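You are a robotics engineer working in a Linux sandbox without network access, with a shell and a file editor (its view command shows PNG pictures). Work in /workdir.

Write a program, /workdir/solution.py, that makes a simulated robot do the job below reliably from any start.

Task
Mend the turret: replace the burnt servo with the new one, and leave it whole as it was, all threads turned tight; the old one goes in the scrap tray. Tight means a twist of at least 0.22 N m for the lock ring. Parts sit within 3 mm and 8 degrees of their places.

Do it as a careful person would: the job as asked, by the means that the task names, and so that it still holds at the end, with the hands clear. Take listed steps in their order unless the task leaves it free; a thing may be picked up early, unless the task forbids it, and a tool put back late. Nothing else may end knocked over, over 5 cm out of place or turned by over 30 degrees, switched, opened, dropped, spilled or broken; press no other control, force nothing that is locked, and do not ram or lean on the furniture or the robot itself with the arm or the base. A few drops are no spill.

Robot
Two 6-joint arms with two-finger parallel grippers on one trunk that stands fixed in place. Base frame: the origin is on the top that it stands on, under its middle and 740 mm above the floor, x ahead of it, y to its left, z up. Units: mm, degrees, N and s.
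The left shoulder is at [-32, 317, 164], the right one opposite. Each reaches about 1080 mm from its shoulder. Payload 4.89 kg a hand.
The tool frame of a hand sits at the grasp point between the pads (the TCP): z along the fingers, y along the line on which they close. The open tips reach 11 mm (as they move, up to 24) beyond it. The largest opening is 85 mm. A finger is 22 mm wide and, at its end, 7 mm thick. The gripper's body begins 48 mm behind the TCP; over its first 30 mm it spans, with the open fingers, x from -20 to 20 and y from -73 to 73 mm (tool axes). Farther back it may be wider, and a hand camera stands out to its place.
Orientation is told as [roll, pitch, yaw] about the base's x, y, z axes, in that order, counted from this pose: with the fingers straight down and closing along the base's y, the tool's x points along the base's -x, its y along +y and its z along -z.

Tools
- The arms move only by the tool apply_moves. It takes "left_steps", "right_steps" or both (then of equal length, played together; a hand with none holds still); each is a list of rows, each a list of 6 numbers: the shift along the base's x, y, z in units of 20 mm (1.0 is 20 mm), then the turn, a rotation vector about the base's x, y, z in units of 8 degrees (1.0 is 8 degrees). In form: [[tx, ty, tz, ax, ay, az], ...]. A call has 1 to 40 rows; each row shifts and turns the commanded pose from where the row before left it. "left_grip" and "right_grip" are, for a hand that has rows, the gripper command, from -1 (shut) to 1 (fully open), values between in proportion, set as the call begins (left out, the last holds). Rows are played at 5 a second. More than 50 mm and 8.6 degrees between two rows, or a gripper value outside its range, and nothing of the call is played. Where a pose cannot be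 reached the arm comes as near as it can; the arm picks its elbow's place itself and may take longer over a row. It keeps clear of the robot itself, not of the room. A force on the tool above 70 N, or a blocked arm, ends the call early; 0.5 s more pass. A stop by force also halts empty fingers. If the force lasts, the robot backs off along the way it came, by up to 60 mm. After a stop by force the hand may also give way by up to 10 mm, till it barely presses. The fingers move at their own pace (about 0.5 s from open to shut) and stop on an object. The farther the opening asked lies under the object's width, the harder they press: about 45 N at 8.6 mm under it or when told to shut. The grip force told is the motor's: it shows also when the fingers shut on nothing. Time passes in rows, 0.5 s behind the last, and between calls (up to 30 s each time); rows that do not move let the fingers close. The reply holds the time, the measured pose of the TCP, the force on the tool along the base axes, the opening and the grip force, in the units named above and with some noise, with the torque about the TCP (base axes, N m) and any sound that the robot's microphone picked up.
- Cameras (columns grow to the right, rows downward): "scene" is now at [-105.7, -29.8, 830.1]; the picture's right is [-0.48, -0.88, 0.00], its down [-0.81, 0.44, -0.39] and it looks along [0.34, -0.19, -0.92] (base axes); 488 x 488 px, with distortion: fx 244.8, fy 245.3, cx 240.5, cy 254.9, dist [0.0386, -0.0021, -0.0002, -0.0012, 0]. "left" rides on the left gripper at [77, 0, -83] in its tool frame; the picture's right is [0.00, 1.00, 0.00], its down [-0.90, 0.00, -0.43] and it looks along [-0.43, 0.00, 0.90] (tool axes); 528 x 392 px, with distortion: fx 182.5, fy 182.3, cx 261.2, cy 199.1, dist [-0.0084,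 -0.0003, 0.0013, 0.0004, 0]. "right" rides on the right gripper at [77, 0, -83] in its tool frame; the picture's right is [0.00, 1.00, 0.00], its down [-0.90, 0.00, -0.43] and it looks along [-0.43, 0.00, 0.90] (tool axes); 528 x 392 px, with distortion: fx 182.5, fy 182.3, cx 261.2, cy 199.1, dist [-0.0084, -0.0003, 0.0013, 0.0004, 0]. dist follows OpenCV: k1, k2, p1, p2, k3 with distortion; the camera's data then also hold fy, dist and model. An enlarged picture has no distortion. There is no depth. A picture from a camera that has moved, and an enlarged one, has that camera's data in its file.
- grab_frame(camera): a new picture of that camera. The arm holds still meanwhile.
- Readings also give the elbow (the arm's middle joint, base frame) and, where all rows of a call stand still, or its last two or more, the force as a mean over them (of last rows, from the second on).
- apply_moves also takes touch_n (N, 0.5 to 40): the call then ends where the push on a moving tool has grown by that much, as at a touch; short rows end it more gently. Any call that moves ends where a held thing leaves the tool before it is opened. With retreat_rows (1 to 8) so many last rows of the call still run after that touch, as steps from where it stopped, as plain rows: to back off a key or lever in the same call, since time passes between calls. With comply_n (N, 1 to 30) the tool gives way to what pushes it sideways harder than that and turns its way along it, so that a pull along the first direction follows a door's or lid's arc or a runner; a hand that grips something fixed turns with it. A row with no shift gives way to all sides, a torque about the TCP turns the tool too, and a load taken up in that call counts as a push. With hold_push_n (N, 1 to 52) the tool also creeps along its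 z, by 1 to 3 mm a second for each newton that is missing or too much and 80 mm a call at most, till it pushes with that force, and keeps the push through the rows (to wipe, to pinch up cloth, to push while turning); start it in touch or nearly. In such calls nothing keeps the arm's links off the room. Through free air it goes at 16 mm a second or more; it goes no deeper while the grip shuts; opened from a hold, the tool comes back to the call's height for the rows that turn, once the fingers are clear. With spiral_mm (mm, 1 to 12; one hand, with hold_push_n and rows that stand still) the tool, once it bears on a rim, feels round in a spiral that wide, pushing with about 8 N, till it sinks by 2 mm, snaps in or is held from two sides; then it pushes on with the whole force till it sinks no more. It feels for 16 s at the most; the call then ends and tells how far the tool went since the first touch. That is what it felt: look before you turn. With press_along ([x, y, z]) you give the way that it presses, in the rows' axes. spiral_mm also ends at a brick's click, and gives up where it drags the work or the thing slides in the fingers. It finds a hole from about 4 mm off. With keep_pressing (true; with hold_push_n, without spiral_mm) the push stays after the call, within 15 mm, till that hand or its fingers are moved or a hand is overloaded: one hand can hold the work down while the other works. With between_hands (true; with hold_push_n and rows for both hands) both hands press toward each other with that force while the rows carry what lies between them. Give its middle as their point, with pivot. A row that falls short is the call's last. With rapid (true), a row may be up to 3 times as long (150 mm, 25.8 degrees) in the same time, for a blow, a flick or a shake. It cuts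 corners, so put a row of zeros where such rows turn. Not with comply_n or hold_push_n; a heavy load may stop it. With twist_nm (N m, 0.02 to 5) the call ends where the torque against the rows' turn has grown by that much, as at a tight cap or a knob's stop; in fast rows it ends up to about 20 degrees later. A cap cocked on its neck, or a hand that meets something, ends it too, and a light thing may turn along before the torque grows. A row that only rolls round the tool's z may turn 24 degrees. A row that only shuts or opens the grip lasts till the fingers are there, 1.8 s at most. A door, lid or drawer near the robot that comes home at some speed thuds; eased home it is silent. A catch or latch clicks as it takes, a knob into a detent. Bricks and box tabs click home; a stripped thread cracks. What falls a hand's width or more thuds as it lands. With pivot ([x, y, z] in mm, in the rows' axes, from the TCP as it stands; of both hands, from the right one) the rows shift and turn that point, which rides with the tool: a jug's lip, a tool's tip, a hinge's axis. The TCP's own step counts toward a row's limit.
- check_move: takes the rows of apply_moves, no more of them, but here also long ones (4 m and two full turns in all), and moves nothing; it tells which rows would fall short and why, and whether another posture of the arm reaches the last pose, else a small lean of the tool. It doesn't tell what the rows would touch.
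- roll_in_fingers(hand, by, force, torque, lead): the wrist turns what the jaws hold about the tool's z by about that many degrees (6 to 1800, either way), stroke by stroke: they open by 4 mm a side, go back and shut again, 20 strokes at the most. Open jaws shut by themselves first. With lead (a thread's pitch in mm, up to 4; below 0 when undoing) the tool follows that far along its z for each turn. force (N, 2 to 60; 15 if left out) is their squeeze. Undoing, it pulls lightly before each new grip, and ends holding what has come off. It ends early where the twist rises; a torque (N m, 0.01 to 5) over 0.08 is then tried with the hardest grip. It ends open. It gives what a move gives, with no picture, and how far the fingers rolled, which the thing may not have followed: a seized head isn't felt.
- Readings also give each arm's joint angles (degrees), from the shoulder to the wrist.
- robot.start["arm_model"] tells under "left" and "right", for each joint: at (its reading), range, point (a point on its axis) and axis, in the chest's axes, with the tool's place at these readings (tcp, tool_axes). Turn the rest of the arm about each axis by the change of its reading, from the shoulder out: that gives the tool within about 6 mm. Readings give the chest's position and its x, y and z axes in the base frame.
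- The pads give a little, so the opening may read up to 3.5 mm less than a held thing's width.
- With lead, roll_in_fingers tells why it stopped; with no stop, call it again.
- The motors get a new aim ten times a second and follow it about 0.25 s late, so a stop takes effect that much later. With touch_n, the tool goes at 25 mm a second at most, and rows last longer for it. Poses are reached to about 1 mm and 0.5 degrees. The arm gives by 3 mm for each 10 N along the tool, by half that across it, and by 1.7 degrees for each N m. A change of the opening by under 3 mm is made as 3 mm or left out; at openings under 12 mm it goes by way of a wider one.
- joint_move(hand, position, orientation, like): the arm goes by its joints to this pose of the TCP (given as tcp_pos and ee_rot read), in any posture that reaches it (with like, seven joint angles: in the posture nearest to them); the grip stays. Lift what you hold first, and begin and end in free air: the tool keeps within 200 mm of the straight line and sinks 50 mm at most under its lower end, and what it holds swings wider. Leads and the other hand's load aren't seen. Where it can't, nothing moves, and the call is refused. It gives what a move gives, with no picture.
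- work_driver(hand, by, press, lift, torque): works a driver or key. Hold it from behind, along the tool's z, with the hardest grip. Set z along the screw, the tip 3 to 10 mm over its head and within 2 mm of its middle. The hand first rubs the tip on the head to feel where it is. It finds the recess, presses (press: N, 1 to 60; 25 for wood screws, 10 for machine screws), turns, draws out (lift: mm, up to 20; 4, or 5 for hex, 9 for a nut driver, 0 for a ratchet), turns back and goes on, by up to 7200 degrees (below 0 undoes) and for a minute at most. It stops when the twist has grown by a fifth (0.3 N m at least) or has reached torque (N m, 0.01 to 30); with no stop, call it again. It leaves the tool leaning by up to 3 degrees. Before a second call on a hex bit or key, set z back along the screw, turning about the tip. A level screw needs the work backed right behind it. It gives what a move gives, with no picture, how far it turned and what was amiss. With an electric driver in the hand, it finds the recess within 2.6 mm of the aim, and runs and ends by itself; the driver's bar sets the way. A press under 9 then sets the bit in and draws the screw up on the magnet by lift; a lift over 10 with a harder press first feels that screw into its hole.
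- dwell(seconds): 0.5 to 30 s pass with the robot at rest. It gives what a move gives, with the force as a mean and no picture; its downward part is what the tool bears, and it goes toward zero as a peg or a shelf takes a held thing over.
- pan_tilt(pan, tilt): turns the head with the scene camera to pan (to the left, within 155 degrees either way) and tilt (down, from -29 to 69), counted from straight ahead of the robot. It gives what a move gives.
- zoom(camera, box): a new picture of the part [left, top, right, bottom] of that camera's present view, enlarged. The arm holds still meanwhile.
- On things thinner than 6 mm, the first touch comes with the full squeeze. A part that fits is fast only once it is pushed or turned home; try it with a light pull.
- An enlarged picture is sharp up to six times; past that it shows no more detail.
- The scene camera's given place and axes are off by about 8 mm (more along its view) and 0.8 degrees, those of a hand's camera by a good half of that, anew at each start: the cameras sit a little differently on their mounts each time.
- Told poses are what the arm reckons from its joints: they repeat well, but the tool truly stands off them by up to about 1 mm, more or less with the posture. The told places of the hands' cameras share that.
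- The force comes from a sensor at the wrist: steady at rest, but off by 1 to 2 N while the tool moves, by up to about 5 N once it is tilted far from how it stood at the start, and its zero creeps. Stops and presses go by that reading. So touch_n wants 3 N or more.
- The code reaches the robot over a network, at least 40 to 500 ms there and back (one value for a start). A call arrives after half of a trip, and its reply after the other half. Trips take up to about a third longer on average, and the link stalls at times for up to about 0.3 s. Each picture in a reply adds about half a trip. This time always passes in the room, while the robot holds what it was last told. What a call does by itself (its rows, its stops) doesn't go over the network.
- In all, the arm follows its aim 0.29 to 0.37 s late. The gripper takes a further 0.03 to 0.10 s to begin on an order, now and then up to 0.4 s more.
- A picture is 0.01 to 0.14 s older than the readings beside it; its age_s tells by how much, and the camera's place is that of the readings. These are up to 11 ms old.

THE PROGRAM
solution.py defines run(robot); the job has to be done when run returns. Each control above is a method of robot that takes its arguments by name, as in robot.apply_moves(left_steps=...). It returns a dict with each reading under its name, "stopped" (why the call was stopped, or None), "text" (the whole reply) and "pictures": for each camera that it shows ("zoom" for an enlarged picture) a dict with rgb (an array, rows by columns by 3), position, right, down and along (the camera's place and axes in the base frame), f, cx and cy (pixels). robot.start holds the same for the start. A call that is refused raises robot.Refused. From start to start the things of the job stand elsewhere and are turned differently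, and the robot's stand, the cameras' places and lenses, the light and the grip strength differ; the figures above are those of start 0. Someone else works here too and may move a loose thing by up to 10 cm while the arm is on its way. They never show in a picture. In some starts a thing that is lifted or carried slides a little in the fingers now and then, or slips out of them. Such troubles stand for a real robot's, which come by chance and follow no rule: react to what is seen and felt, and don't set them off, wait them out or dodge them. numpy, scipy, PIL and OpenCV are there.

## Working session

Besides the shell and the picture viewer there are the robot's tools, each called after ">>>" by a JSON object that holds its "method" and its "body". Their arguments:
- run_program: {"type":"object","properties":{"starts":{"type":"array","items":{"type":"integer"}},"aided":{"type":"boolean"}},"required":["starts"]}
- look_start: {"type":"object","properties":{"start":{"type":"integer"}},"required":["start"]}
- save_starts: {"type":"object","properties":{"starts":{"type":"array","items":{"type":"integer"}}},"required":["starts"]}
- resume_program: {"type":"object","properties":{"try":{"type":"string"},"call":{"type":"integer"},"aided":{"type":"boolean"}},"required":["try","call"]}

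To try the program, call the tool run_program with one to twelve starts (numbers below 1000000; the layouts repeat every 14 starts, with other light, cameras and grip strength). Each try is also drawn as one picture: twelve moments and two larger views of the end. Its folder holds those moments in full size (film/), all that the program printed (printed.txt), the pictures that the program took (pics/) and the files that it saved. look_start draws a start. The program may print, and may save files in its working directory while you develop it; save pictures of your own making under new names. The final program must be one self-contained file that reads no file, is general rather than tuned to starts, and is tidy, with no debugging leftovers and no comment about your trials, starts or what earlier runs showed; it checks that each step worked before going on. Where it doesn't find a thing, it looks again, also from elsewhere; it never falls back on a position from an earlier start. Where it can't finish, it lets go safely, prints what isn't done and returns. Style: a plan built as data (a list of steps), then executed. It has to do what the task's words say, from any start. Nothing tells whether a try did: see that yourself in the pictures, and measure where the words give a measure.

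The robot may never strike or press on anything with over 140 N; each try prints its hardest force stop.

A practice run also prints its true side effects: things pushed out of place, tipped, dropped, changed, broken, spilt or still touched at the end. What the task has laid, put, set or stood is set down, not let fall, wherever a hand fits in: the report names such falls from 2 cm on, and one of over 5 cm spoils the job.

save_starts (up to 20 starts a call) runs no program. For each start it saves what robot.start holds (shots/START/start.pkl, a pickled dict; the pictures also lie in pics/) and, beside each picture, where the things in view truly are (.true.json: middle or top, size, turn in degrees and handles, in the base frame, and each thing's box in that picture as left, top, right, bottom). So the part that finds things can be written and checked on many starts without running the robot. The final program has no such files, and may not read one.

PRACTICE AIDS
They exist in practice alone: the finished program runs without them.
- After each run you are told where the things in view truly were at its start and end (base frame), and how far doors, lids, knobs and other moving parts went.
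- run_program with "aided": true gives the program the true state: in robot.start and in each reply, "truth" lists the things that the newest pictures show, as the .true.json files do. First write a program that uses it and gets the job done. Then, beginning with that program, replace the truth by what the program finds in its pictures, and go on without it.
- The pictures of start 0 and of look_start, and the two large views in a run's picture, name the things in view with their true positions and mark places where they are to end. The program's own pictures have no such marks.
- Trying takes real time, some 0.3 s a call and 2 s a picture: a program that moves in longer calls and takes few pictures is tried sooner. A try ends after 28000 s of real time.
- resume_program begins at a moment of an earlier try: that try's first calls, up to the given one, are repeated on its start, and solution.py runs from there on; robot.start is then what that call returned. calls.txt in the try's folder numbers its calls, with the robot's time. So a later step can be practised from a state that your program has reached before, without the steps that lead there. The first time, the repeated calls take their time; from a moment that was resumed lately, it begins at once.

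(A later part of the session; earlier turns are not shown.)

```bash
cd /workdir; ls; ls dev runs; cat dev/base.py; echo ------; cat dev/aided.py; echo -----; tail -40 solution.py
```

```text
dev
pics
runs
shots
solution.py
start0
dev:
aided.py
base.py
mont.py

runs:
002_start1
003_start0
004_start0
005_start0
006_start0
007_start0
008_start0
009_start0
010_start0
011_start0
012_start0
013_start0
014_start0
015_start1
015_start5
016_start2
016_start3
016_start4
016_start5
016_start6
016_start7
016_start8
016_start9
import numpy as np, cv2, pickle
from scipy.spatial.transform import Rotation as Rot
R0 = np.diag([-1.0, 1.0, -1.0])
def rot_of(rpy): return Rot.from_euler('xyz', rpy, degrees=True).as_matrix() @ R0
class Arm:
    def __init__(s, robot, side, last=None):
        s.r, s.side = robot, side
        s.last = last or robot.start
    @property
    def p(s): return np.array(s.last[s.side+'_tcp_pos'], float)
    @property
    def R(s): return rot_of(s.last[s.side+'_ee_rot'])
    def rows(s, p, R, mm=40, deg=8):
        d = np.asarray(p, float)-s.p
        w = Rot.from_matrix(R @ s.R.T).as_rotvec(degrees=True)
        n = int(max(1, np.ceil(np.linalg.norm(d)/mm), np.ceil(np.linalg.norm(w)/deg)))
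        return [list(d/n/20)+list(w/n/8)]*n
    def go(s, p, rpy=None, R=None, mm=40, deg=8, grip=None, **kw):
        if R is None: R = s.R if rpy is None else rot_of(rpy)
        rows = s.rows(p, R, mm, deg)
        if grip is not None: kw[s.side+'_grip'] = grip
        for i in range(0, len(rows), 40):
            s.last = s.r.apply_moves(**{s.side+'_steps': rows[i:i+40]}, **kw)
            if s.last['stopped']: break
        s.show('go')
        return s.last
    def show(s, tag=''):
        l = s.last; k = s.side
        print(tag, l['time'], l[k+'_tcp_pos'], l[k+'_ee_rot'], 'F', l[k+'_wrist_force'], 'T', l[k+'_wrist_torque'], 'w', l[k+'_grip_width'], l[k+'_grasp_force'], l['stopped'])
def park(robot, A, q=-160):
    c = np.array([60.,-420.,0])
    q0 = A.last['right_joint angles'][0]
    n = int(np.ceil(abs(q-q0)/4.0)); a = (q-q0)/n
    p = A.p; rows=[]
    for i in range(n):
        p2 = c + Rot.from_euler('z', a, degrees=True).apply(p-c)
        rows.append(list((p2-p)/20)+[0,0,a/8]); p=p2
    A.last = robot.apply_moves(right_steps=rows); print(A.last['text'])
def zoom_at(robot, cam, pic, P, half):
    d = np.asarray(P,float)-pic['position']
    z = d@pic['along']; u = pic['cx']+pic['f']*(d@pic['right'])/z; v = pic['cy']+pic['f']*(d@pic['down'])/z
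    h = pic['f']*half/z
    return robot.zoom(camera=cam, box=[int(u-h*1.347),int(v-h),int(u+h*1.347),int(v+h)])
def snap(robot, P, half, cam='left'):
    pic = robot.grab_frame(camera=cam)['pictures'][cam]
    try: return zoom_at(robot, cam, pic, P, half)
    except robot.Refused as e: print('refused', e)
def G(w): return float(np.clip(w/42.5-1, -1, 1))
def truth(r, names=('new servo','scanner head','lock ring','burnt servo')):
    t = r.get('truth') or []
    if isinstance(t, dict): t = t.get('things', t)
    for x in t:
        if x['name'] in names: print('   T', x['name'], x['centre'], x['yaw'], x['tilt'], x['foot_top_z'])
def extra(r):
    keep=[l for l in r['text'].split('\n') if not l.startswith(('time','left_','right_','chest','head pan','left joints'))]
    if keep: print('   X', keep)
class A2(Arm):
    def mv(s, rows, grip=None, tag='mv', **kw):
        if grip is not None: kw[s.side+'_grip'] = grip
        s.last = s.r.apply_moves(**{s.side+'_steps': rows}, **kw); s.show(tag); extra(s.last); return s.last
    def to(s, p, rpy=None, mm=40, deg=8, grip=None, **kw):
        R = s.R if rpy is None else rot_of(rpy)
        rows = s.rows(p, R, mm, deg)
        while len(rows)>38:
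            s.mv(rows[:38], grip, **kw); rows=rows[38:]
        return s.mv(rows+([[0]*6]*2 if not kw else []), grip, 'to', **kw)
    def dz(s, d, mm=2, **kw):
        n=int(np.ceil(abs(d)/mm)); return s.mv([[0,0,d/n/20,0,0,0]]*n, tag='dz%g'%d, **kw)
    def grip(s, w, n=1):
        return s.mv([[0]*6]*n, G(w), 'grip%g'%w)
    def roll(s, **kw):
        s.last = s.r.roll_in_fingers(hand=s.side, **kw); s.show('roll'); extra(s.last); return s.last
    def snap(s, P=None, half=50):
        r = s.r.grab_frame(camera=s.side); truth(r)
        if P is None: P = s.p + s.R[:,2]*20
        try: return zoom_at(s.r, s.side, r['pictures'][s.side], P, half)
        except s.r.Refused as e: print('refused', e)
def find(L, name):
    r = L.r.grab_frame(camera='left'); t=r['truth']
    if isinstance(t, dict): t = t.get('things', t)
    for x in t:
        if x['name']==name: return np.array(x['centre']), x['yaw']
------
import numpy as np, cv2, pickle, time
from scipy.spatial.transform import Rotation as Rot
R0 = np.diag([-1.0, 1.0, -1.0])
def rot_of(rpy): return Rot.from_euler('xyz', rpy, degrees=True).as_matrix() @ R0
def G(w): return float(np.clip(w/42.5-1, -1, 1))
Z=[[0]*6]
def dirv(a): return np.array([np.cos(np.radians(a)), np.sin(np.radians(a)), 0])
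class H:
    def __init__(s, robot):
        s.r=robot; s.last=robot.start; s.held=None; s.rel=None; s.data=[]; s.known={}; s.yaw=0.; s.tilt=0.
        s.tr(robot.start)
    p=property(lambda s: np.array(s.last['left_tcp_pos']))
    R=property(lambda s: rot_of(s.last['left_ee_rot']))
    w=property(lambda s: s.last['left_grip_width'])
    def tr(s, r):
        t=r.get('truth') or []
        if isinstance(t,dict): t=t.get('things',t)
        for x in t:
            if 'centre' in x or x['name']=='scrap tray':
                o=s.known.get(x['name']); x.setdefault('centre',x.get('top'))
                if o and x['name'] in('new servo','scanner head','lock ring','burnt servo','scrap tray') and x['name']!=s.held and np.linalg.norm(np.subtract(o['centre'],x['centre']))>2.5:
                    print('  MOVED',s.last['time'],x['name'],o['centre'],o['yaw'],'->',x['centre'],x['yaw'],x.get('tilt'),'tcp',s.p)
                s.known[x['name']]=x
    def mv(s, rows, grip=None, **kw):
        if grip is not None: kw['left_grip']=G(grip)
        s.last=s.r.apply_moves(left_steps=rows, **kw); s.tr(s.last)
        ex=[l for l in s.last['text'].split('\n') if not l.startswith(('time','left_','right_','chest','head pan','left joints','right joints')) and 'as much as was asked' not in l and 'torque grew' not in l]
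        if ex: print('  X',s.last['time'],ex)
        if s.held:
            x=s.known[s.held]; rel=s.R.T@(np.array(x['centre'])-s.p)
            if s.rel is None: s.rel=rel; s.t0=x['tilt']
            if np.linalg.norm(rel-s.rel)>1.6 or abs(x['tilt']-s.t0)>1:
                print('  SLID',s.last['time'],s.held,s.rel.round(1),'->',rel.round(1),'tilt',x['tilt'],'yaw',x['yaw'],'c',x['centre'],'w',s.w,'tcp',s.p); s.rel=rel; s.t0=x['tilt']
        return s.last
    def to(s,p,yaw=None,tilt=None,mm=35,deg=8,grip=None):
        yaw=s.yaw if yaw is None else yaw; tilt=s.tilt if tilt is None else tilt
        d=np.asarray(p,float)-s.p
        n=int(max(1,np.ceil(np.linalg.norm(d)/mm),np.ceil(np.hypot(yaw-s.yaw,tilt-s.tilt)/deg)))
        rows=[]; R=s.R
        for i in range(1,n+1):
            R2=rot_of([0,s.tilt+(tilt-s.tilt)*i/n,s.yaw+(yaw-s.yaw)*i/n])
            rows.append(list(d/n/20)+list(Rot.from_matrix(R2@R.T).as_rotvec(degrees=True)/8)); R=R2
        rows+=Z; s.yaw,s.tilt=yaw,tilt
        for i in range(0,len(rows),40): s.mv(rows[i:i+40],grip)
    def dz(s,d,mm=1.5,**kw):
        n=int(np.ceil(abs(d)/mm)); return s.mv([[0,0,d/n/20,0,0,0]]*n,**kw)
    def grip(s,w): s.mv(Z*3,w)
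    def keep(s,tag,r,cam):
        s.tr(r); s.data.append(dict(tag=tag,pic=r['pictures'][cam],p=s.p,R=s.R,w=s.w,truth={k:dict(v) for k,v in s.known.items()}))
    def frame(s,tag,cam='left'): s.keep(tag,s.r.grab_frame(camera=cam),cam)
    def zoom(s,tag,P,half):
        c=s.p+s.R@[77,0,-83]; d=s.R.T@(np.asarray(P,float)-c); q=s.r.start['pictures']['left']
        z=d@[-0.431,0,0.902]; u=q['cx']+q['f']*d[1]/z; v=q['cy']+q['f']*(d@[-0.902,0,-0.431])/z; h=q['f']*half/z
        H_,W_=q['rgb'].shape[:2]
        s.keep(tag,s.r.zoom(camera='left',box=[int(max(0,u-h*1.347)),int(max(0,v-h)),int(min(W_,u+h*1.347)),int(min(H_,v+h))]),'zoom')
    def inhand(s,tag): s.zoom(tag,s.p+s.R[:,2]*22,45)
    def c(s,n): return np.array(s.known[n]['centre'],float)
def pose(h,name):
    c=h.c(name); y=h.known[name]['yaw']
    if name=='scanner head': y+=90; c=c+1.7*dirv(y)
    return c,y
def feasible(h,poses):
    p,R=h.p,h.R; rows=[]; y0=h.yaw
    poses=[(p,(y0+poses[0][1])/2,0)]+poses
    for q,y,t in poses:
        R2=rot_of([0,t,y]); rows.append(list((q-p)/20)+list(Rot.from_matrix(R2@R.T).as_rotvec(degrees=True)/8)); p,R=q,R2
    return 'every row' in h.r.check_move(left_steps=rows)['text']
def pick(h,name,up,reach,opening):
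    for k in range(4):
        c,y=pose(h,name)
        if name=='lock ring': y=0
        ys=sorted([(y+240)%360-240,(y+420)%360-240],key=lambda a:abs(a+65))
        if name=='scanner head': ys=sorted(ys,key=abs)
        for t,yy in [(t,yy) for t in (0,-12,12,-20,20,-30,30) for yy in ys]:
            z=rot_of([0,t,yy])[:,2]; g=c+[0,0,up]-z*reach
            if feasible(h,[(np.array([g[0],g[1],125.]),yy,t),(g-z*45,yy,t),(g,yy,t)]): break
        else: print('no grasp'); return None
        h.to([h.p[0],h.p[1],max(h.p[2],120)]); h.to([*(g-z*45)[:2],max(120,g[2]+45)],yy,t,grip=opening); h.frame('over '+name)
        if np.linalg.norm(pose(h,name)[0]-c)>3: continue
        h.to(g-z*45); h.zoom('near '+name,c,45)
        if np.linalg.norm(pose(h,name)[0]-c)>3: continue
        h.to(g,mm=15); h.inhand('open '+name)
        if np.linalg.norm(pose(h,name)[0]-c)>3: continue
        h.grip(0); h.held=name; h.rel=None; h.mv(Z); h.inhand('shut '+name)
        print('picked',name,h.last['time'],'yaw',yy,'tilt',t,'w',h.w)
        return c-h.p,y
def lost(h,lo):
    if h.w<lo:
        print('  LOST',h.held,h.known[h.held]); n=h.held; h.held=None; h.mv(Z*5,85); h.to([h.p[0],h.p[1],170],tilt=0); h.frame('lost '+n); h.zoom('lost '+n,h.c(n),60); print(h.known[n]); raise StopIteration
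def put(h,xy,ztouch,opening,lo):
    n=h.held
    h.to([h.p[0],h.p[1],122],mm=20); lost(h,lo); h.to([xy[0],xy[1],122]); lost(h,lo); h.to([xy[0],xy[1],ztouch+12],mm=20); lost(h,lo); h.inhand('carried '+n)
    h.dz(-24,touch_n=4); lost(h,lo); h.held=None; h.grip(opening); h.to([xy[0],xy[1],122]); h.zoom('put '+n,h.c(n),70)
def fit(h,name,target,yaw,above,opening,lo,rel,y):
    turn=((yaw-y+h.yaw+240)%360-240)-h.yaw
    g=target-Rot.from_euler('z',turn,degrees=True).apply(rel)
    h.to([h.p[0],h.p[1],125],mm=20); lost(h,lo); h.to([g[0],g[1],125],h.yaw+turn); lost(h,lo); h.to(g+[0,0,above],mm=15); lost(h,lo)
    h.inhand('above '+name); d=target-pose(h,name)[0]
    if np.hypot(*d[:2])>1.4: g[:2]+=d[:2]
    h.to(g+[0,0,above]); h.dz(-above-6,touch_n=6); lost(h,lo); print('fit',name,h.p-g,h.last['left_wrist_force']); h.inhand('in '+name); h.held=None
def job(robot,h):
    c=np.array([60.,-420.,0]); q0=h.last['right_joint angles'][0]; n=int(np.ceil(abs(-160-q0)/3.5)); a=(-164-q0)/n
    p=np.array(h.last['right_tcp_pos']); rows=[]
    for i in range(n):
        v=Rot.from_euler('z',a,degrees=True).apply(p-c); rr=np.hypot(*v[:2])
        if i>=n/3: v[:2]*=(rr+(640-rr)/(n-i))/rr
        p2=c+v; rows.append(list((p2-p)/20)+[0,0,a/8]); p=p2
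    h.last=robot.apply_moves(right_steps=rows[:40]); print(h.last['right_joint angles'],h.last['stopped'])
    robot.pan_tilt(pan=-35,tilt=62); h.frame('scene','scene'); h.keep('scenezoom',robot.zoom(camera='scene',box=[150,150,350,350]),'zoom')
    T=h.c('lock ring')*[1,1,0]
    h.to([T[0]+70,T[1]+60,290]); h.frame('survey')
    for y in (-90,90,0):
        h.to(T+dirv(y)*40+[0,0,150],y); h.zoom('cal',T+[0,0,45],62)
    rel,y=pick(h,'scanner head',5,12,70)
    put(h,T+[125,95,0],34,70,40)
    h.to(T+[25,0,125],0,grip=85); h.zoom('ring on',T+[0,0,45],50)
    h.to(T+[0,0,122]); h.to(T+[0,0,59],mm=20)
    for k in range(6):
        h.mv([[0,0,0,0,0,-(h.yaw+180)/8/12]]*12+Z,74); h.yaw=-180; h.to(T+[0,0,59+k*1.8]); h.grip(0); h.dz(2,1)
        h.mv([[0,0,2.5/30/20,0,0,1.5]]*22+Z); h.yaw+=264
        print('undo',h.last['time'],h.p,h.last['left_wrist_force'],h.last['left_wrist_torque'],h.known['lock ring']['centre'])
        if h.last['left_wrist_force'][2]>-2.5:
            h.dz(2,1); h.mv(Z*2)
            if h.last['left_wrist_force'][2]>-2.5: break
    h.held='lock ring'; h.rel=None; h.mv(Z); h.inhand('shut lock ring'); h.to([*T[:2],110],mm=15); lost(h,50); h.to([*T[:2],122],0)
    put(h,T+[125,205,0],27,78,50)
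    h.to(T+[0,30,125],-90,grip=36); h.zoom('burnt in',T+[0,0,45],50)
    h.to(T+[0,0,122]); h.to(T+[0,0,73],mm=20); h.inhand('open burnt servo'); h.grip(0); h.held='burnt servo'; h.rel=None; h.mv(Z); h.inhand('shut burnt servo')
    h.to([*T[:2],122],mm=10); lost(h,10)
    put(h,h.c('scrap tray'),54,36,10)
    h.to(T+[0,-40,125],-90); h.zoom('pocket',T+[0,0,45],45)
    rel,y=pick(h,'new servo',7,23,36)
    fit(h,'new servo',T+[0,0,44.5],-90,28,36,10,rel,y); h.grip(36); h.to([h.p[0],h.p[1],125],mm=20); h.zoom('new in',T+[0,0,45],50)
    rel,y=pick(h,'lock ring',0,18.5,85)
    fit(h,'lock ring',T+[0,0,50],y+84-h.yaw,14,74,50,rel,y)
    for k in range(7):
        h.dz(-1.5,1); y0=h.last['left_joint angles'][6]
        r=h.mv([[0,0,-2.5/30/20,0,0,-1.5]]*22+Z,twist_nm=0.15); h.yaw+=h.last['left_joint angles'][6]-y0
        print('do',h.last['time'],h.p,h.last['left_wrist_force'],h.last['left_wrist_torque'],h.known['lock ring']['centre'],bool(r['stopped']))
        if r['stopped']: break
        h.grip(74); h.mv([[0,0,0,0,0,(84-h.yaw)/8/12]]*12+Z); h.yaw=84; h.to(T+[0,0,h.p[2]+1]); h.grip(0)
    if h.yaw<-150:
        h.grip(74); h.to(h.p,-60); h.grip(0)
    for k in range(14):
        h.mv([[0,0,0,0,0,-1/8]]*2+Z*2); h.yaw-=2; print(h.last['left_wrist_torque'][2],end=' ')
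        if h.last['left_wrist_torque'][2]>0.42: break
    print(); h.grip(78); h.to([*T[:2],125]); h.zoom('tight',T+[0,0,45],50)
    rel,y=pick(h,'scanner head',5,12,70)
    fit(h,'scanner head',T+[0,-8,75],0,13,70,40,rel,y); h.grip(70); h.to([h.p[0],h.p[1],150]); h.zoom('end',T+[0,0,60],60)
    print('END',{k:(v['centre'],v['yaw'],v.get('tilt')) for k,v in h.known.items() if k in('new servo','scanner head','lock ring','burnt servo')})
def run(robot):
    h=H(robot); t=time.time()
    try: job(robot,h)
    except StopIteration: pass
    finally:
        for d in h.data: d['pic']=dict(d['pic'],rgb=cv2.imencode('.png',d['pic']['rgb'])[1])
        pickle.dump(h.data,open('data.pkl','wb')); print('real',time.time()-t)
-----
    if keep: print('   X', keep)
class A2(Arm):
    def mv(s, rows, grip=None, tag='mv', **kw):
        if grip is not None: kw[s.side+'_grip'] = grip
        s.last = s.r.apply_moves(**{s.side+'_steps': rows}, **kw); s.show(tag); extra(s.last); return s.last
    def to(s, p, rpy=None, mm=40, deg=8, grip=None, **kw):
        R = s.R if rpy is None else rot_of(rpy)
        rows = s.rows(p, R, mm, deg)
        while len(rows)>38:
            s.mv(rows[:38], grip, **kw); rows=rows[38:]
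        return s.mv(rows+([[0]*6]*2 if not kw else []), grip, 'to', **kw)
    def dz(s, d, mm=2, **kw):
        n=int(np.ceil(abs(d)/mm)); return s.mv([[0,0,d/n/20,0,0,0]]*n, tag='dz%g'%d, **kw)
    def grip(s, w, n=1):
        return s.mv([[0]*6]*n, G(w), 'grip%g'%w)
    def roll(s, **kw):
        s.last = s.r.roll_in_fingers(hand=s.side, **kw); s.show('roll'); extra(s.last); return s.last
    def snap(s, P=None, half=50):
        r = s.r.grab_frame(camera=s.side); truth(r)
        if P is None: P = s.p + s.R[:,2]*20
        try: return zoom_at(s.r, s.side, r['pictures'][s.side], P, half)
        except s.r.Refused as e: print('refused', e)
def find(L, name):
    r = L.r.grab_frame(camera='left'); t=r['truth']
    if isinstance(t, dict): t = t.get('things', t)
    for x in t:
        if x['name']==name: return np.array(x['centre']), x['yaw']
def ring(r):
    t=r['truth']; t=t.get('things',t) if isinstance(t,dict) else t
    return [(x['yaw'],x['centre'][2]) for x in t if x['name']=='lock ring']
def run(robot):
    robot.grab_frame(camera='left')
    def step(a):
        r=robot.apply_moves(left_steps=[[0,0,0,0,0,a/8]]+[[0]*6]*2)
        print(r['left_ee_rot'][2], ring(r), r['left_wrist_torque'], r['left_wrist_force'][2], r['left_grip_width'], [l for l in r['text'].split('\n') if 'heard' in l]); return r
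    for i in range(30):
        r=step(-2)
        if r['left_wrist_torque'][2]>1.0: break
    print('back')
    for i in range(22): step(2)
```

>>> {"method": "resume_program", "body": {"try": "016_start3", "call": 158, "aided": true}}

```text
start 3: the program ran to its end; ended at 436 s after 53 calls; force stops 0; side effects: turret ring is still touched; picture: runs/017_start3/film.png
truly, at the start (base frame, mm): new servo middle [254.0, -425.0, 24.0], turned 123.0 degrees; scanner head middle [233.0, -313.0, 75.0], turned -90.0 degrees; lock ring middle [235.0, -305.0, 42.0], turned -90.0 degrees; burnt servo middle [235.0, -305.0, 44.0], turned -90.0 degrees; scrap tray top [232.0, -110.0, 4.0], turned -91.0 degrees; leaflet middle [568.0, -402.0, 133.0], turned -91.0 degrees; red-topped wall middle [372.0, 104.0, 23.0], turned -90.0 degrees; red-topped wall middle [326.0, 104.0, 23.0], turned -90.0 degrees; green-topped wall middle [280.0, 104.0, 23.0], turned -90.0 degrees; leaflet middle [537.0, 330.0, 133.0], turned -90.0 degrees
truly, at the end (base frame, mm): new servo middle [235.0, -305.0, 44.0], turned -89.0 degrees; scanner head middle [359.0, -210.0, 17.0], turned -90.0 degrees; lock ring middle [235.0, -305.0, 43.0], turned 156.0 degrees; burnt servo middle [232.0, -110.0, 26.0], turned -90.0 degrees; scrap tray top [232.0, -110.0, 4.0], turned -91.0 degrees; red scrap tray middle [232.0, -110.0, 13.0], turned -91.0 degrees; leaflet middle [568.0, -402.0, 133.0], turned -91.0 degrees; red-topped wall middle [234.0, 104.0, 23.0], turned -90.0 degrees; green-topped wall middle [280.0, 104.0, 23.0], turned -90.0 degrees; red-topped wall middle [188.0, 104.0, 23.0], turned -90.0 degrees; red-topped wall middle [326.0, 104.0, 23.0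], turned -90.0 degrees; red-topped wall middle [372.0, 104.0, 23.0], turned -90.0 degrees
8.9 []
56.9 [(150.0, 43.0)] [0.01, 0.08, 0.05] 1.1 58.9 []
54.8 [(147.0, 42.0)] [0.0, 0.04, 0.06] 1.0 58.9 []
52.9 [(146.0, 42.0)] [0.03, 0.02, 0.09] 1.0 58.9 []
51.0 [(144.0, 42.0)] [-0.01, -0.01, 0.13] 2.1 58.9 []
49.1 [(142.0, 42.0)] [-0.09, -0.19, 0.23] 0.8 58.9 []
47.2 [(141.0, 42.0)] [0.15, 0.07, 0.34] 0.7 58.9 []
45.2 [(140.0, 42.0)] [0.16, 0.09, 0.33] 1.1 58.9 []
43.2 [(140.0, 42.0)] [0.0, -0.08, 0.27] 0.7 58.5 []
41.0 [(140.0, 42.0)] [0.09, 0.04, 0.23] 0.6 58.5 []
38.7 [(140.0, 42.0)] [0.17, 0.11, 0.1] 2.0 58.1 []
36.7 [(140.0, 42.0)] [0.11, 0.09, 0.09] 2.5 57.4 []
35.2 [(140.0, 42.0)] [0.35, 0.23, 0.31] 0.7 57.4 []
33.5 [(139.0, 42.0)] [0.45, 0.25, 0.41] 0.9 57.4 []
31.6 [(137.0, 42.0)] [0.2, 0.05, 0.52] 0.1 57.4 []
29.8 [(137.0, 42.0)] [0.54, 0.02, 0.52] 1.4 57.8 []
27.4 [(137.0, 42.0)] [-0.33, -0.16, 0.38] 1.0 58.1 []
25.7 [(136.0, 42.0)] [0.13, 0.01, 0.58] 0.3 58.1 []
23.7 [(136.0, 42.0)] [-0.11, -0.02, 0.55] 1.0 58.5 []
21.7 [(136.0, 42.0)] [0.14, 0.08, 0.5] 1.0 58.9 []
19.1 [(136.0, 42.0)] [-0.09, 0.0, 0.34] 2.1 58.9 []
17.5 [(136.0, 42.0)] [-0.43, -0.12, 0.36] 1.2 58.9 []
15.3 [(136.0, 42.0)] [0.24, 0.08, 0.35] 0.6 58.9 []
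13.2 [(136.0, 42.0)] [-0.46, -0.08, 0.26] 1.1 58.9 []
11.1 [(136.0, 42.0)] [-0.34, -0.01, 0.24] 0.9 58.9 []
9.2 [(136.0, 42.0)] [0.11, 0.06, 0.29] 2.5 58.5 []
back
9.8 [(136.0, 42.0)] [0.39, 0.16, -0.36] 2.3 58.9 []
11.9 [(136.0, 42.0)] [-0.17, 0.03, -0.46] 0.4 58.9 []
14.0 [(137.0, 42.0)] [-0.35, -0.04, -0.28] 0.5 58.9 []
16.0 [(137.0, 42.0)] [0.23, 0.09, -0.38] 0.8 58.9 []
18.3 [(137.0, 42.0)] [-0.12, 0.0, -0.21] 0.5 58.9 []
20.0 [(138.0, 42.0)] [-0.05, 0.04, -0.42] 0.6 58.9 []
22.3 [(138.0, 42.0)] [-0.02, -0.01, -0.24] 1.1 58.9 []
24.2 [(138.0, 42.0)] [-0.25, -0.02, -0.2] 0.5 58.9 []
26.2 [(138.0, 42.0)] [0.15, 0.01, -0.21] 0.7 58.5 []
28.3 [(138.0, 42.0)] [0.17, 0.04, -0.12] 2.0 58.1 []
30.5 [(138.0, 42.0)] [0.19, 0.04, -0.09] 0.4 57.8 []
32.7 [(138.0, 42.0)] [-0.17, 0.07, -0.03] 0.3 57.4 []
33.9 [(139.0, 42.0)] [0.32, 0.11, -0.46] 0.4 56.6 []
35.9 [(141.0, 42.0)] [0.44, 0.31, -0.28] 1.7 57.4 []
38.4 [(143.0, 42.0)] [0.27, -0.07, -0.16] 2.1 57.4 []
40.4 [(145.0, 42.0)] [-0.09, 0.04, -0.07] 2.3 57.4 []
42.5 [(147.0, 42.0)] [-0.03, 0.03, -0.05] 0.5 57.4 []
44.6 [(149.0, 42.0)] [0.17, 0.17, -0.04] 2.1 57.4 []
46.5 [(151.0, 43.0)] [-0.04, -0.05, -0.05] 0.9 57.4 []
48.6 [(153.0, 43.0)] [-0.04, 0.09, -0.03] 0.7 57.4 []
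50.2 [(155.0, 43.0)] [0.04, 0.1, -0.32] 0.5 57.4 []
52.1 [(156.0, 43.0)] [-0.01, 0.07, -0.29] 1.3 57.4 []
```

```bash
cd /workdir; cat dev/mont.py; cat > dev/data.py <<'E'
import pickle, cv2, numpy as np, glob
RUNS = {1:'015_start1',**{k:'016_start%d'%k for k in range(2,10)}}
_c={}
def load(k):
    if k not in _c:
        D=pickle.load(open('/workdir/runs/%s/data.pkl'%RUNS[k],'rb'))
        for d in D: d['pic']['rgb']=cv2.imdecode(d['pic']['rgb'],1)
        _c[k]=D
    return _c[k]
def get(k,tag): return [d for d in load(k) if d['tag']==tag]
def sheet(imgs,cols,path='/tmp/m.png',w=None,labels=None):
    h0,w0=imgs[0].shape[:2]; w=w or w0; h=int(h0*w/w0)
    ims=[cv2.resize(i,(w,h),interpolation=cv2.INTER_AREA if i.shape[1]>w else cv2.INTER_CUBIC) for i in imgs]
    if labels:
        for i,l in zip(ims,labels): cv2.putText(i,str(l),(3,14),0,0.5,(0,0,0),3); cv2.putText(i,str(l),(3,14),0,0.5,(255,255,0),1)
    while len(ims)%cols: ims.append(np.zeros_like(ims[0]))
    m=np.vstack([np.hstack(ims[i:i+cols]) for i in range(0,len(ims),cols)])
    cv2.imwrite(path,m[:,:,::-1])
E
python3 -c "
import sys; sys.path.insert(0,'dev')
from data import *
D=load(3)
for i,d in enumerate(D): print(i,d['tag'],d['pic']['rgb'].shape,round(d['pic']['f']),d['p'],d['w'])
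print({k:v for k,v in D[3]['pic'].items() if k!='rgb'})
print({k:v for k,v in D[2]['pic'].items() if k!='rgb'})
sheet([d['pic']['rgb'] for d in D[2:22]],5,w=380,labels=[d['tag'] for d in D[2:22]])
sheet([d['pic']['rgb'] for d in D[22:]],5,'/tmp/m2.png',w=380,labels=[d['tag'] for d in D[22:]])
"
```

```text
import sys
from PIL import Image, ImageDraw
def mont(files, out, cols=3, scale=1.0, rot=0):
    ims=[Image.open(f).convert('RGB') for f in files]
    if rot: ims=[m.rotate(rot) for m in ims]
    ims=[m.resize((int(m.width*scale),int(m.height*scale)),Image.LANCZOS) for m in ims]
    w=max(m.width for m in ims); h=max(m.height for m in ims)
    rows=(len(ims)+cols-1)//cols
    W=Image.new('RGB',(w*min(cols,len(ims)),h*rows))
    for i,(m,f) in enumerate(zip(ims,files)):
        ImageDraw.Draw(m).text((3,3),'/'.join(f.split('/')[-3::2]),fill=(255,0,255))
        W.paste(m,((i%cols)*w,(i//cols)*h))
    W.save(out)
if __name__=='__main__':
    cols=int(sys.argv[1]); scale=float(sys.argv[2])
    mont(sys.argv[3:], '/tmp/m.png', cols, scale)
0 scene (488, 488, 3) 184 [560.8 -21.5 309.8] 85.1
1 scenezoom (488, 488, 3) 454 [560.8 -21.5 309.8] 85.1
2 survey (392, 528, 3) 182 [ 305.1 -245.5  290. ] 85.1
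3 cal (393, 528, 3) 578 [ 235.2 -345.2  149.7] 85.1
4 cal (393, 528, 3) 580 [ 235.6 -264.5  149.9] 85.1
5 cal (393, 528, 3) 583 [ 274.8 -305.   149.8] 85.1
6 over scanner head (392, 528, 3) 182 [ 235.1 -313.   136.8] 70.3
7 near scanner head (393, 528, 3) 715 [ 234.  -313.5  136.7] 70.3
8 open scanner head (393, 528, 3) 555 [ 234.7 -312.7   91.9] 70.3
9 shut scanner head (393, 528, 3) 555 [ 234.7 -312.9   92.3] 47.9
10 carried scanner head (393, 528, 3) 555 [ 359.7 -210.1   45.8] 47.9
11 put scanner head (393, 528, 3) 564 [ 360.  -209.4  122.3] 69.9
12 ring on (393, 528, 3) 657 [ 260.2 -305.3  124.5] 85.1
13 shut lock ring (393, 528, 3) 555 [ 235.  -304.9   72.4] 58.9
14 carried lock ring (393, 528, 3) 555 [359.3 -99.8  38.9] 58.9
15 put lock ring (393, 528, 3) 590 [359.6 -99.8 122.3] 77.9
16 burnt in (393, 528, 3) 752 [ 234.7 -275.7  124.1] 36.1
17 open burnt servo (393, 528, 3) 555 [ 235.2 -304.9   72.9] 36.1
18 shut burnt servo (393, 528, 3) 555 [ 235.3 -304.9   73.1] 16.0
19 carried burnt servo (393, 528, 3) 555 [ 232.5 -110.1   65.7] 16.0
20 put burnt servo (393, 528, 3) 541 [ 232.2 -109.9  121.8] 36.1
21 pocket (393, 528, 3) 705 [ 234.7 -345.2  125.5] 36.1
22 over new servo (392, 528, 3) 182 [ 253.9 -425.   119.2] 36.1
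23 near new servo (393, 528, 3) 769 [ 254.1 -425.   100.1] 36.1
24 open new servo (393, 528, 3) 555 [ 254.5 -425.    54.1] 36.1
25 shut new servo (393, 528, 3) 555 [ 254.5 -425.    54.3] 16.0
26 above new servo (393, 528, 3) 555 [ 235.3 -304.6  103.2] 16.0
27 in new servo (393, 528, 3) 555 [ 235.  -304.9   74.8] 16.0
28 new in (393, 528, 3) 707 [ 233.8 -305.1  125.2] 36.1
29 over lock ring (392, 528, 3) 182 [359.6 -99.1 120. ] 85.1
30 near lock ring (393, 528, 3) 715 [ 360.4 -100.2   70.5] 85.1
31 open lock ring (393, 528, 3) 555 [ 360.1 -100.1   25.9] 85.1
32 shut lock ring (393, 528, 3) 555 [ 360.1 -100.1   26.8] 58.9
33 above lock ring (393, 528, 3) 555 [ 234.7 -305.    84.9] 58.9
34 in lock ring (393, 528, 3) 555 [ 235.2 -305.1   70.1] 58.9
35 tight (393, 528, 3) 707 [ 235.  -305.   125.4] 78.3
36 over scanner head (392, 528, 3) 182 [ 360.2 -209.7  119.9] 70.3
37 near scanner head (393, 528, 3) 708 [ 360.6 -210.7   78.7] 70.3
38 open scanner head (393, 528, 3) 555 [ 360.5 -209.6   33.9] 70.3
39 shut scanner head (393, 528, 3) 555 [ 360.5 -209.6   34.1] 47.9
40 above scanner head (393, 528, 3) 555 [ 235.7 -312.7  104.8] 47.9
41 in scanner head (393, 528, 3) 555 [ 235.1 -313.2   92. ] 47.9
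42 end (393, 528, 3) 616 [ 235.  -312.8  149.7] 69.9
{'position': array([ 236.2, -269.1,  233.3]), 'right': array([ 1.0e+00,  9.0e-04, -5.5e-03]), 'down': array([ 0.0032, -0.9021,  0.4317]), 'along': array([-0.0047, -0.4317, -0.9021]), 'f': 577.8, 'cx': 264.9, 'cy': 348.5, 'age_s': 0.032}
{'position': array([ 228.9, -246.5,  373.7]), 'right': array([-8.0e-04,  1.0e+00, -1.5e-03]), 'down': array([0.9032, 0.0013, 0.4291]), 'along': array([ 0.4291, -0.001 , -0.9032]), 'f': 182.5, 'cx': 261.2, 'cy': 199.1, 'fy': 182.3, 'dist': array([-0.0084, -0.0003,  0.0013,  0.0004,  0.    ]), 'model': 'radial', 'age_s': 0.034}
```

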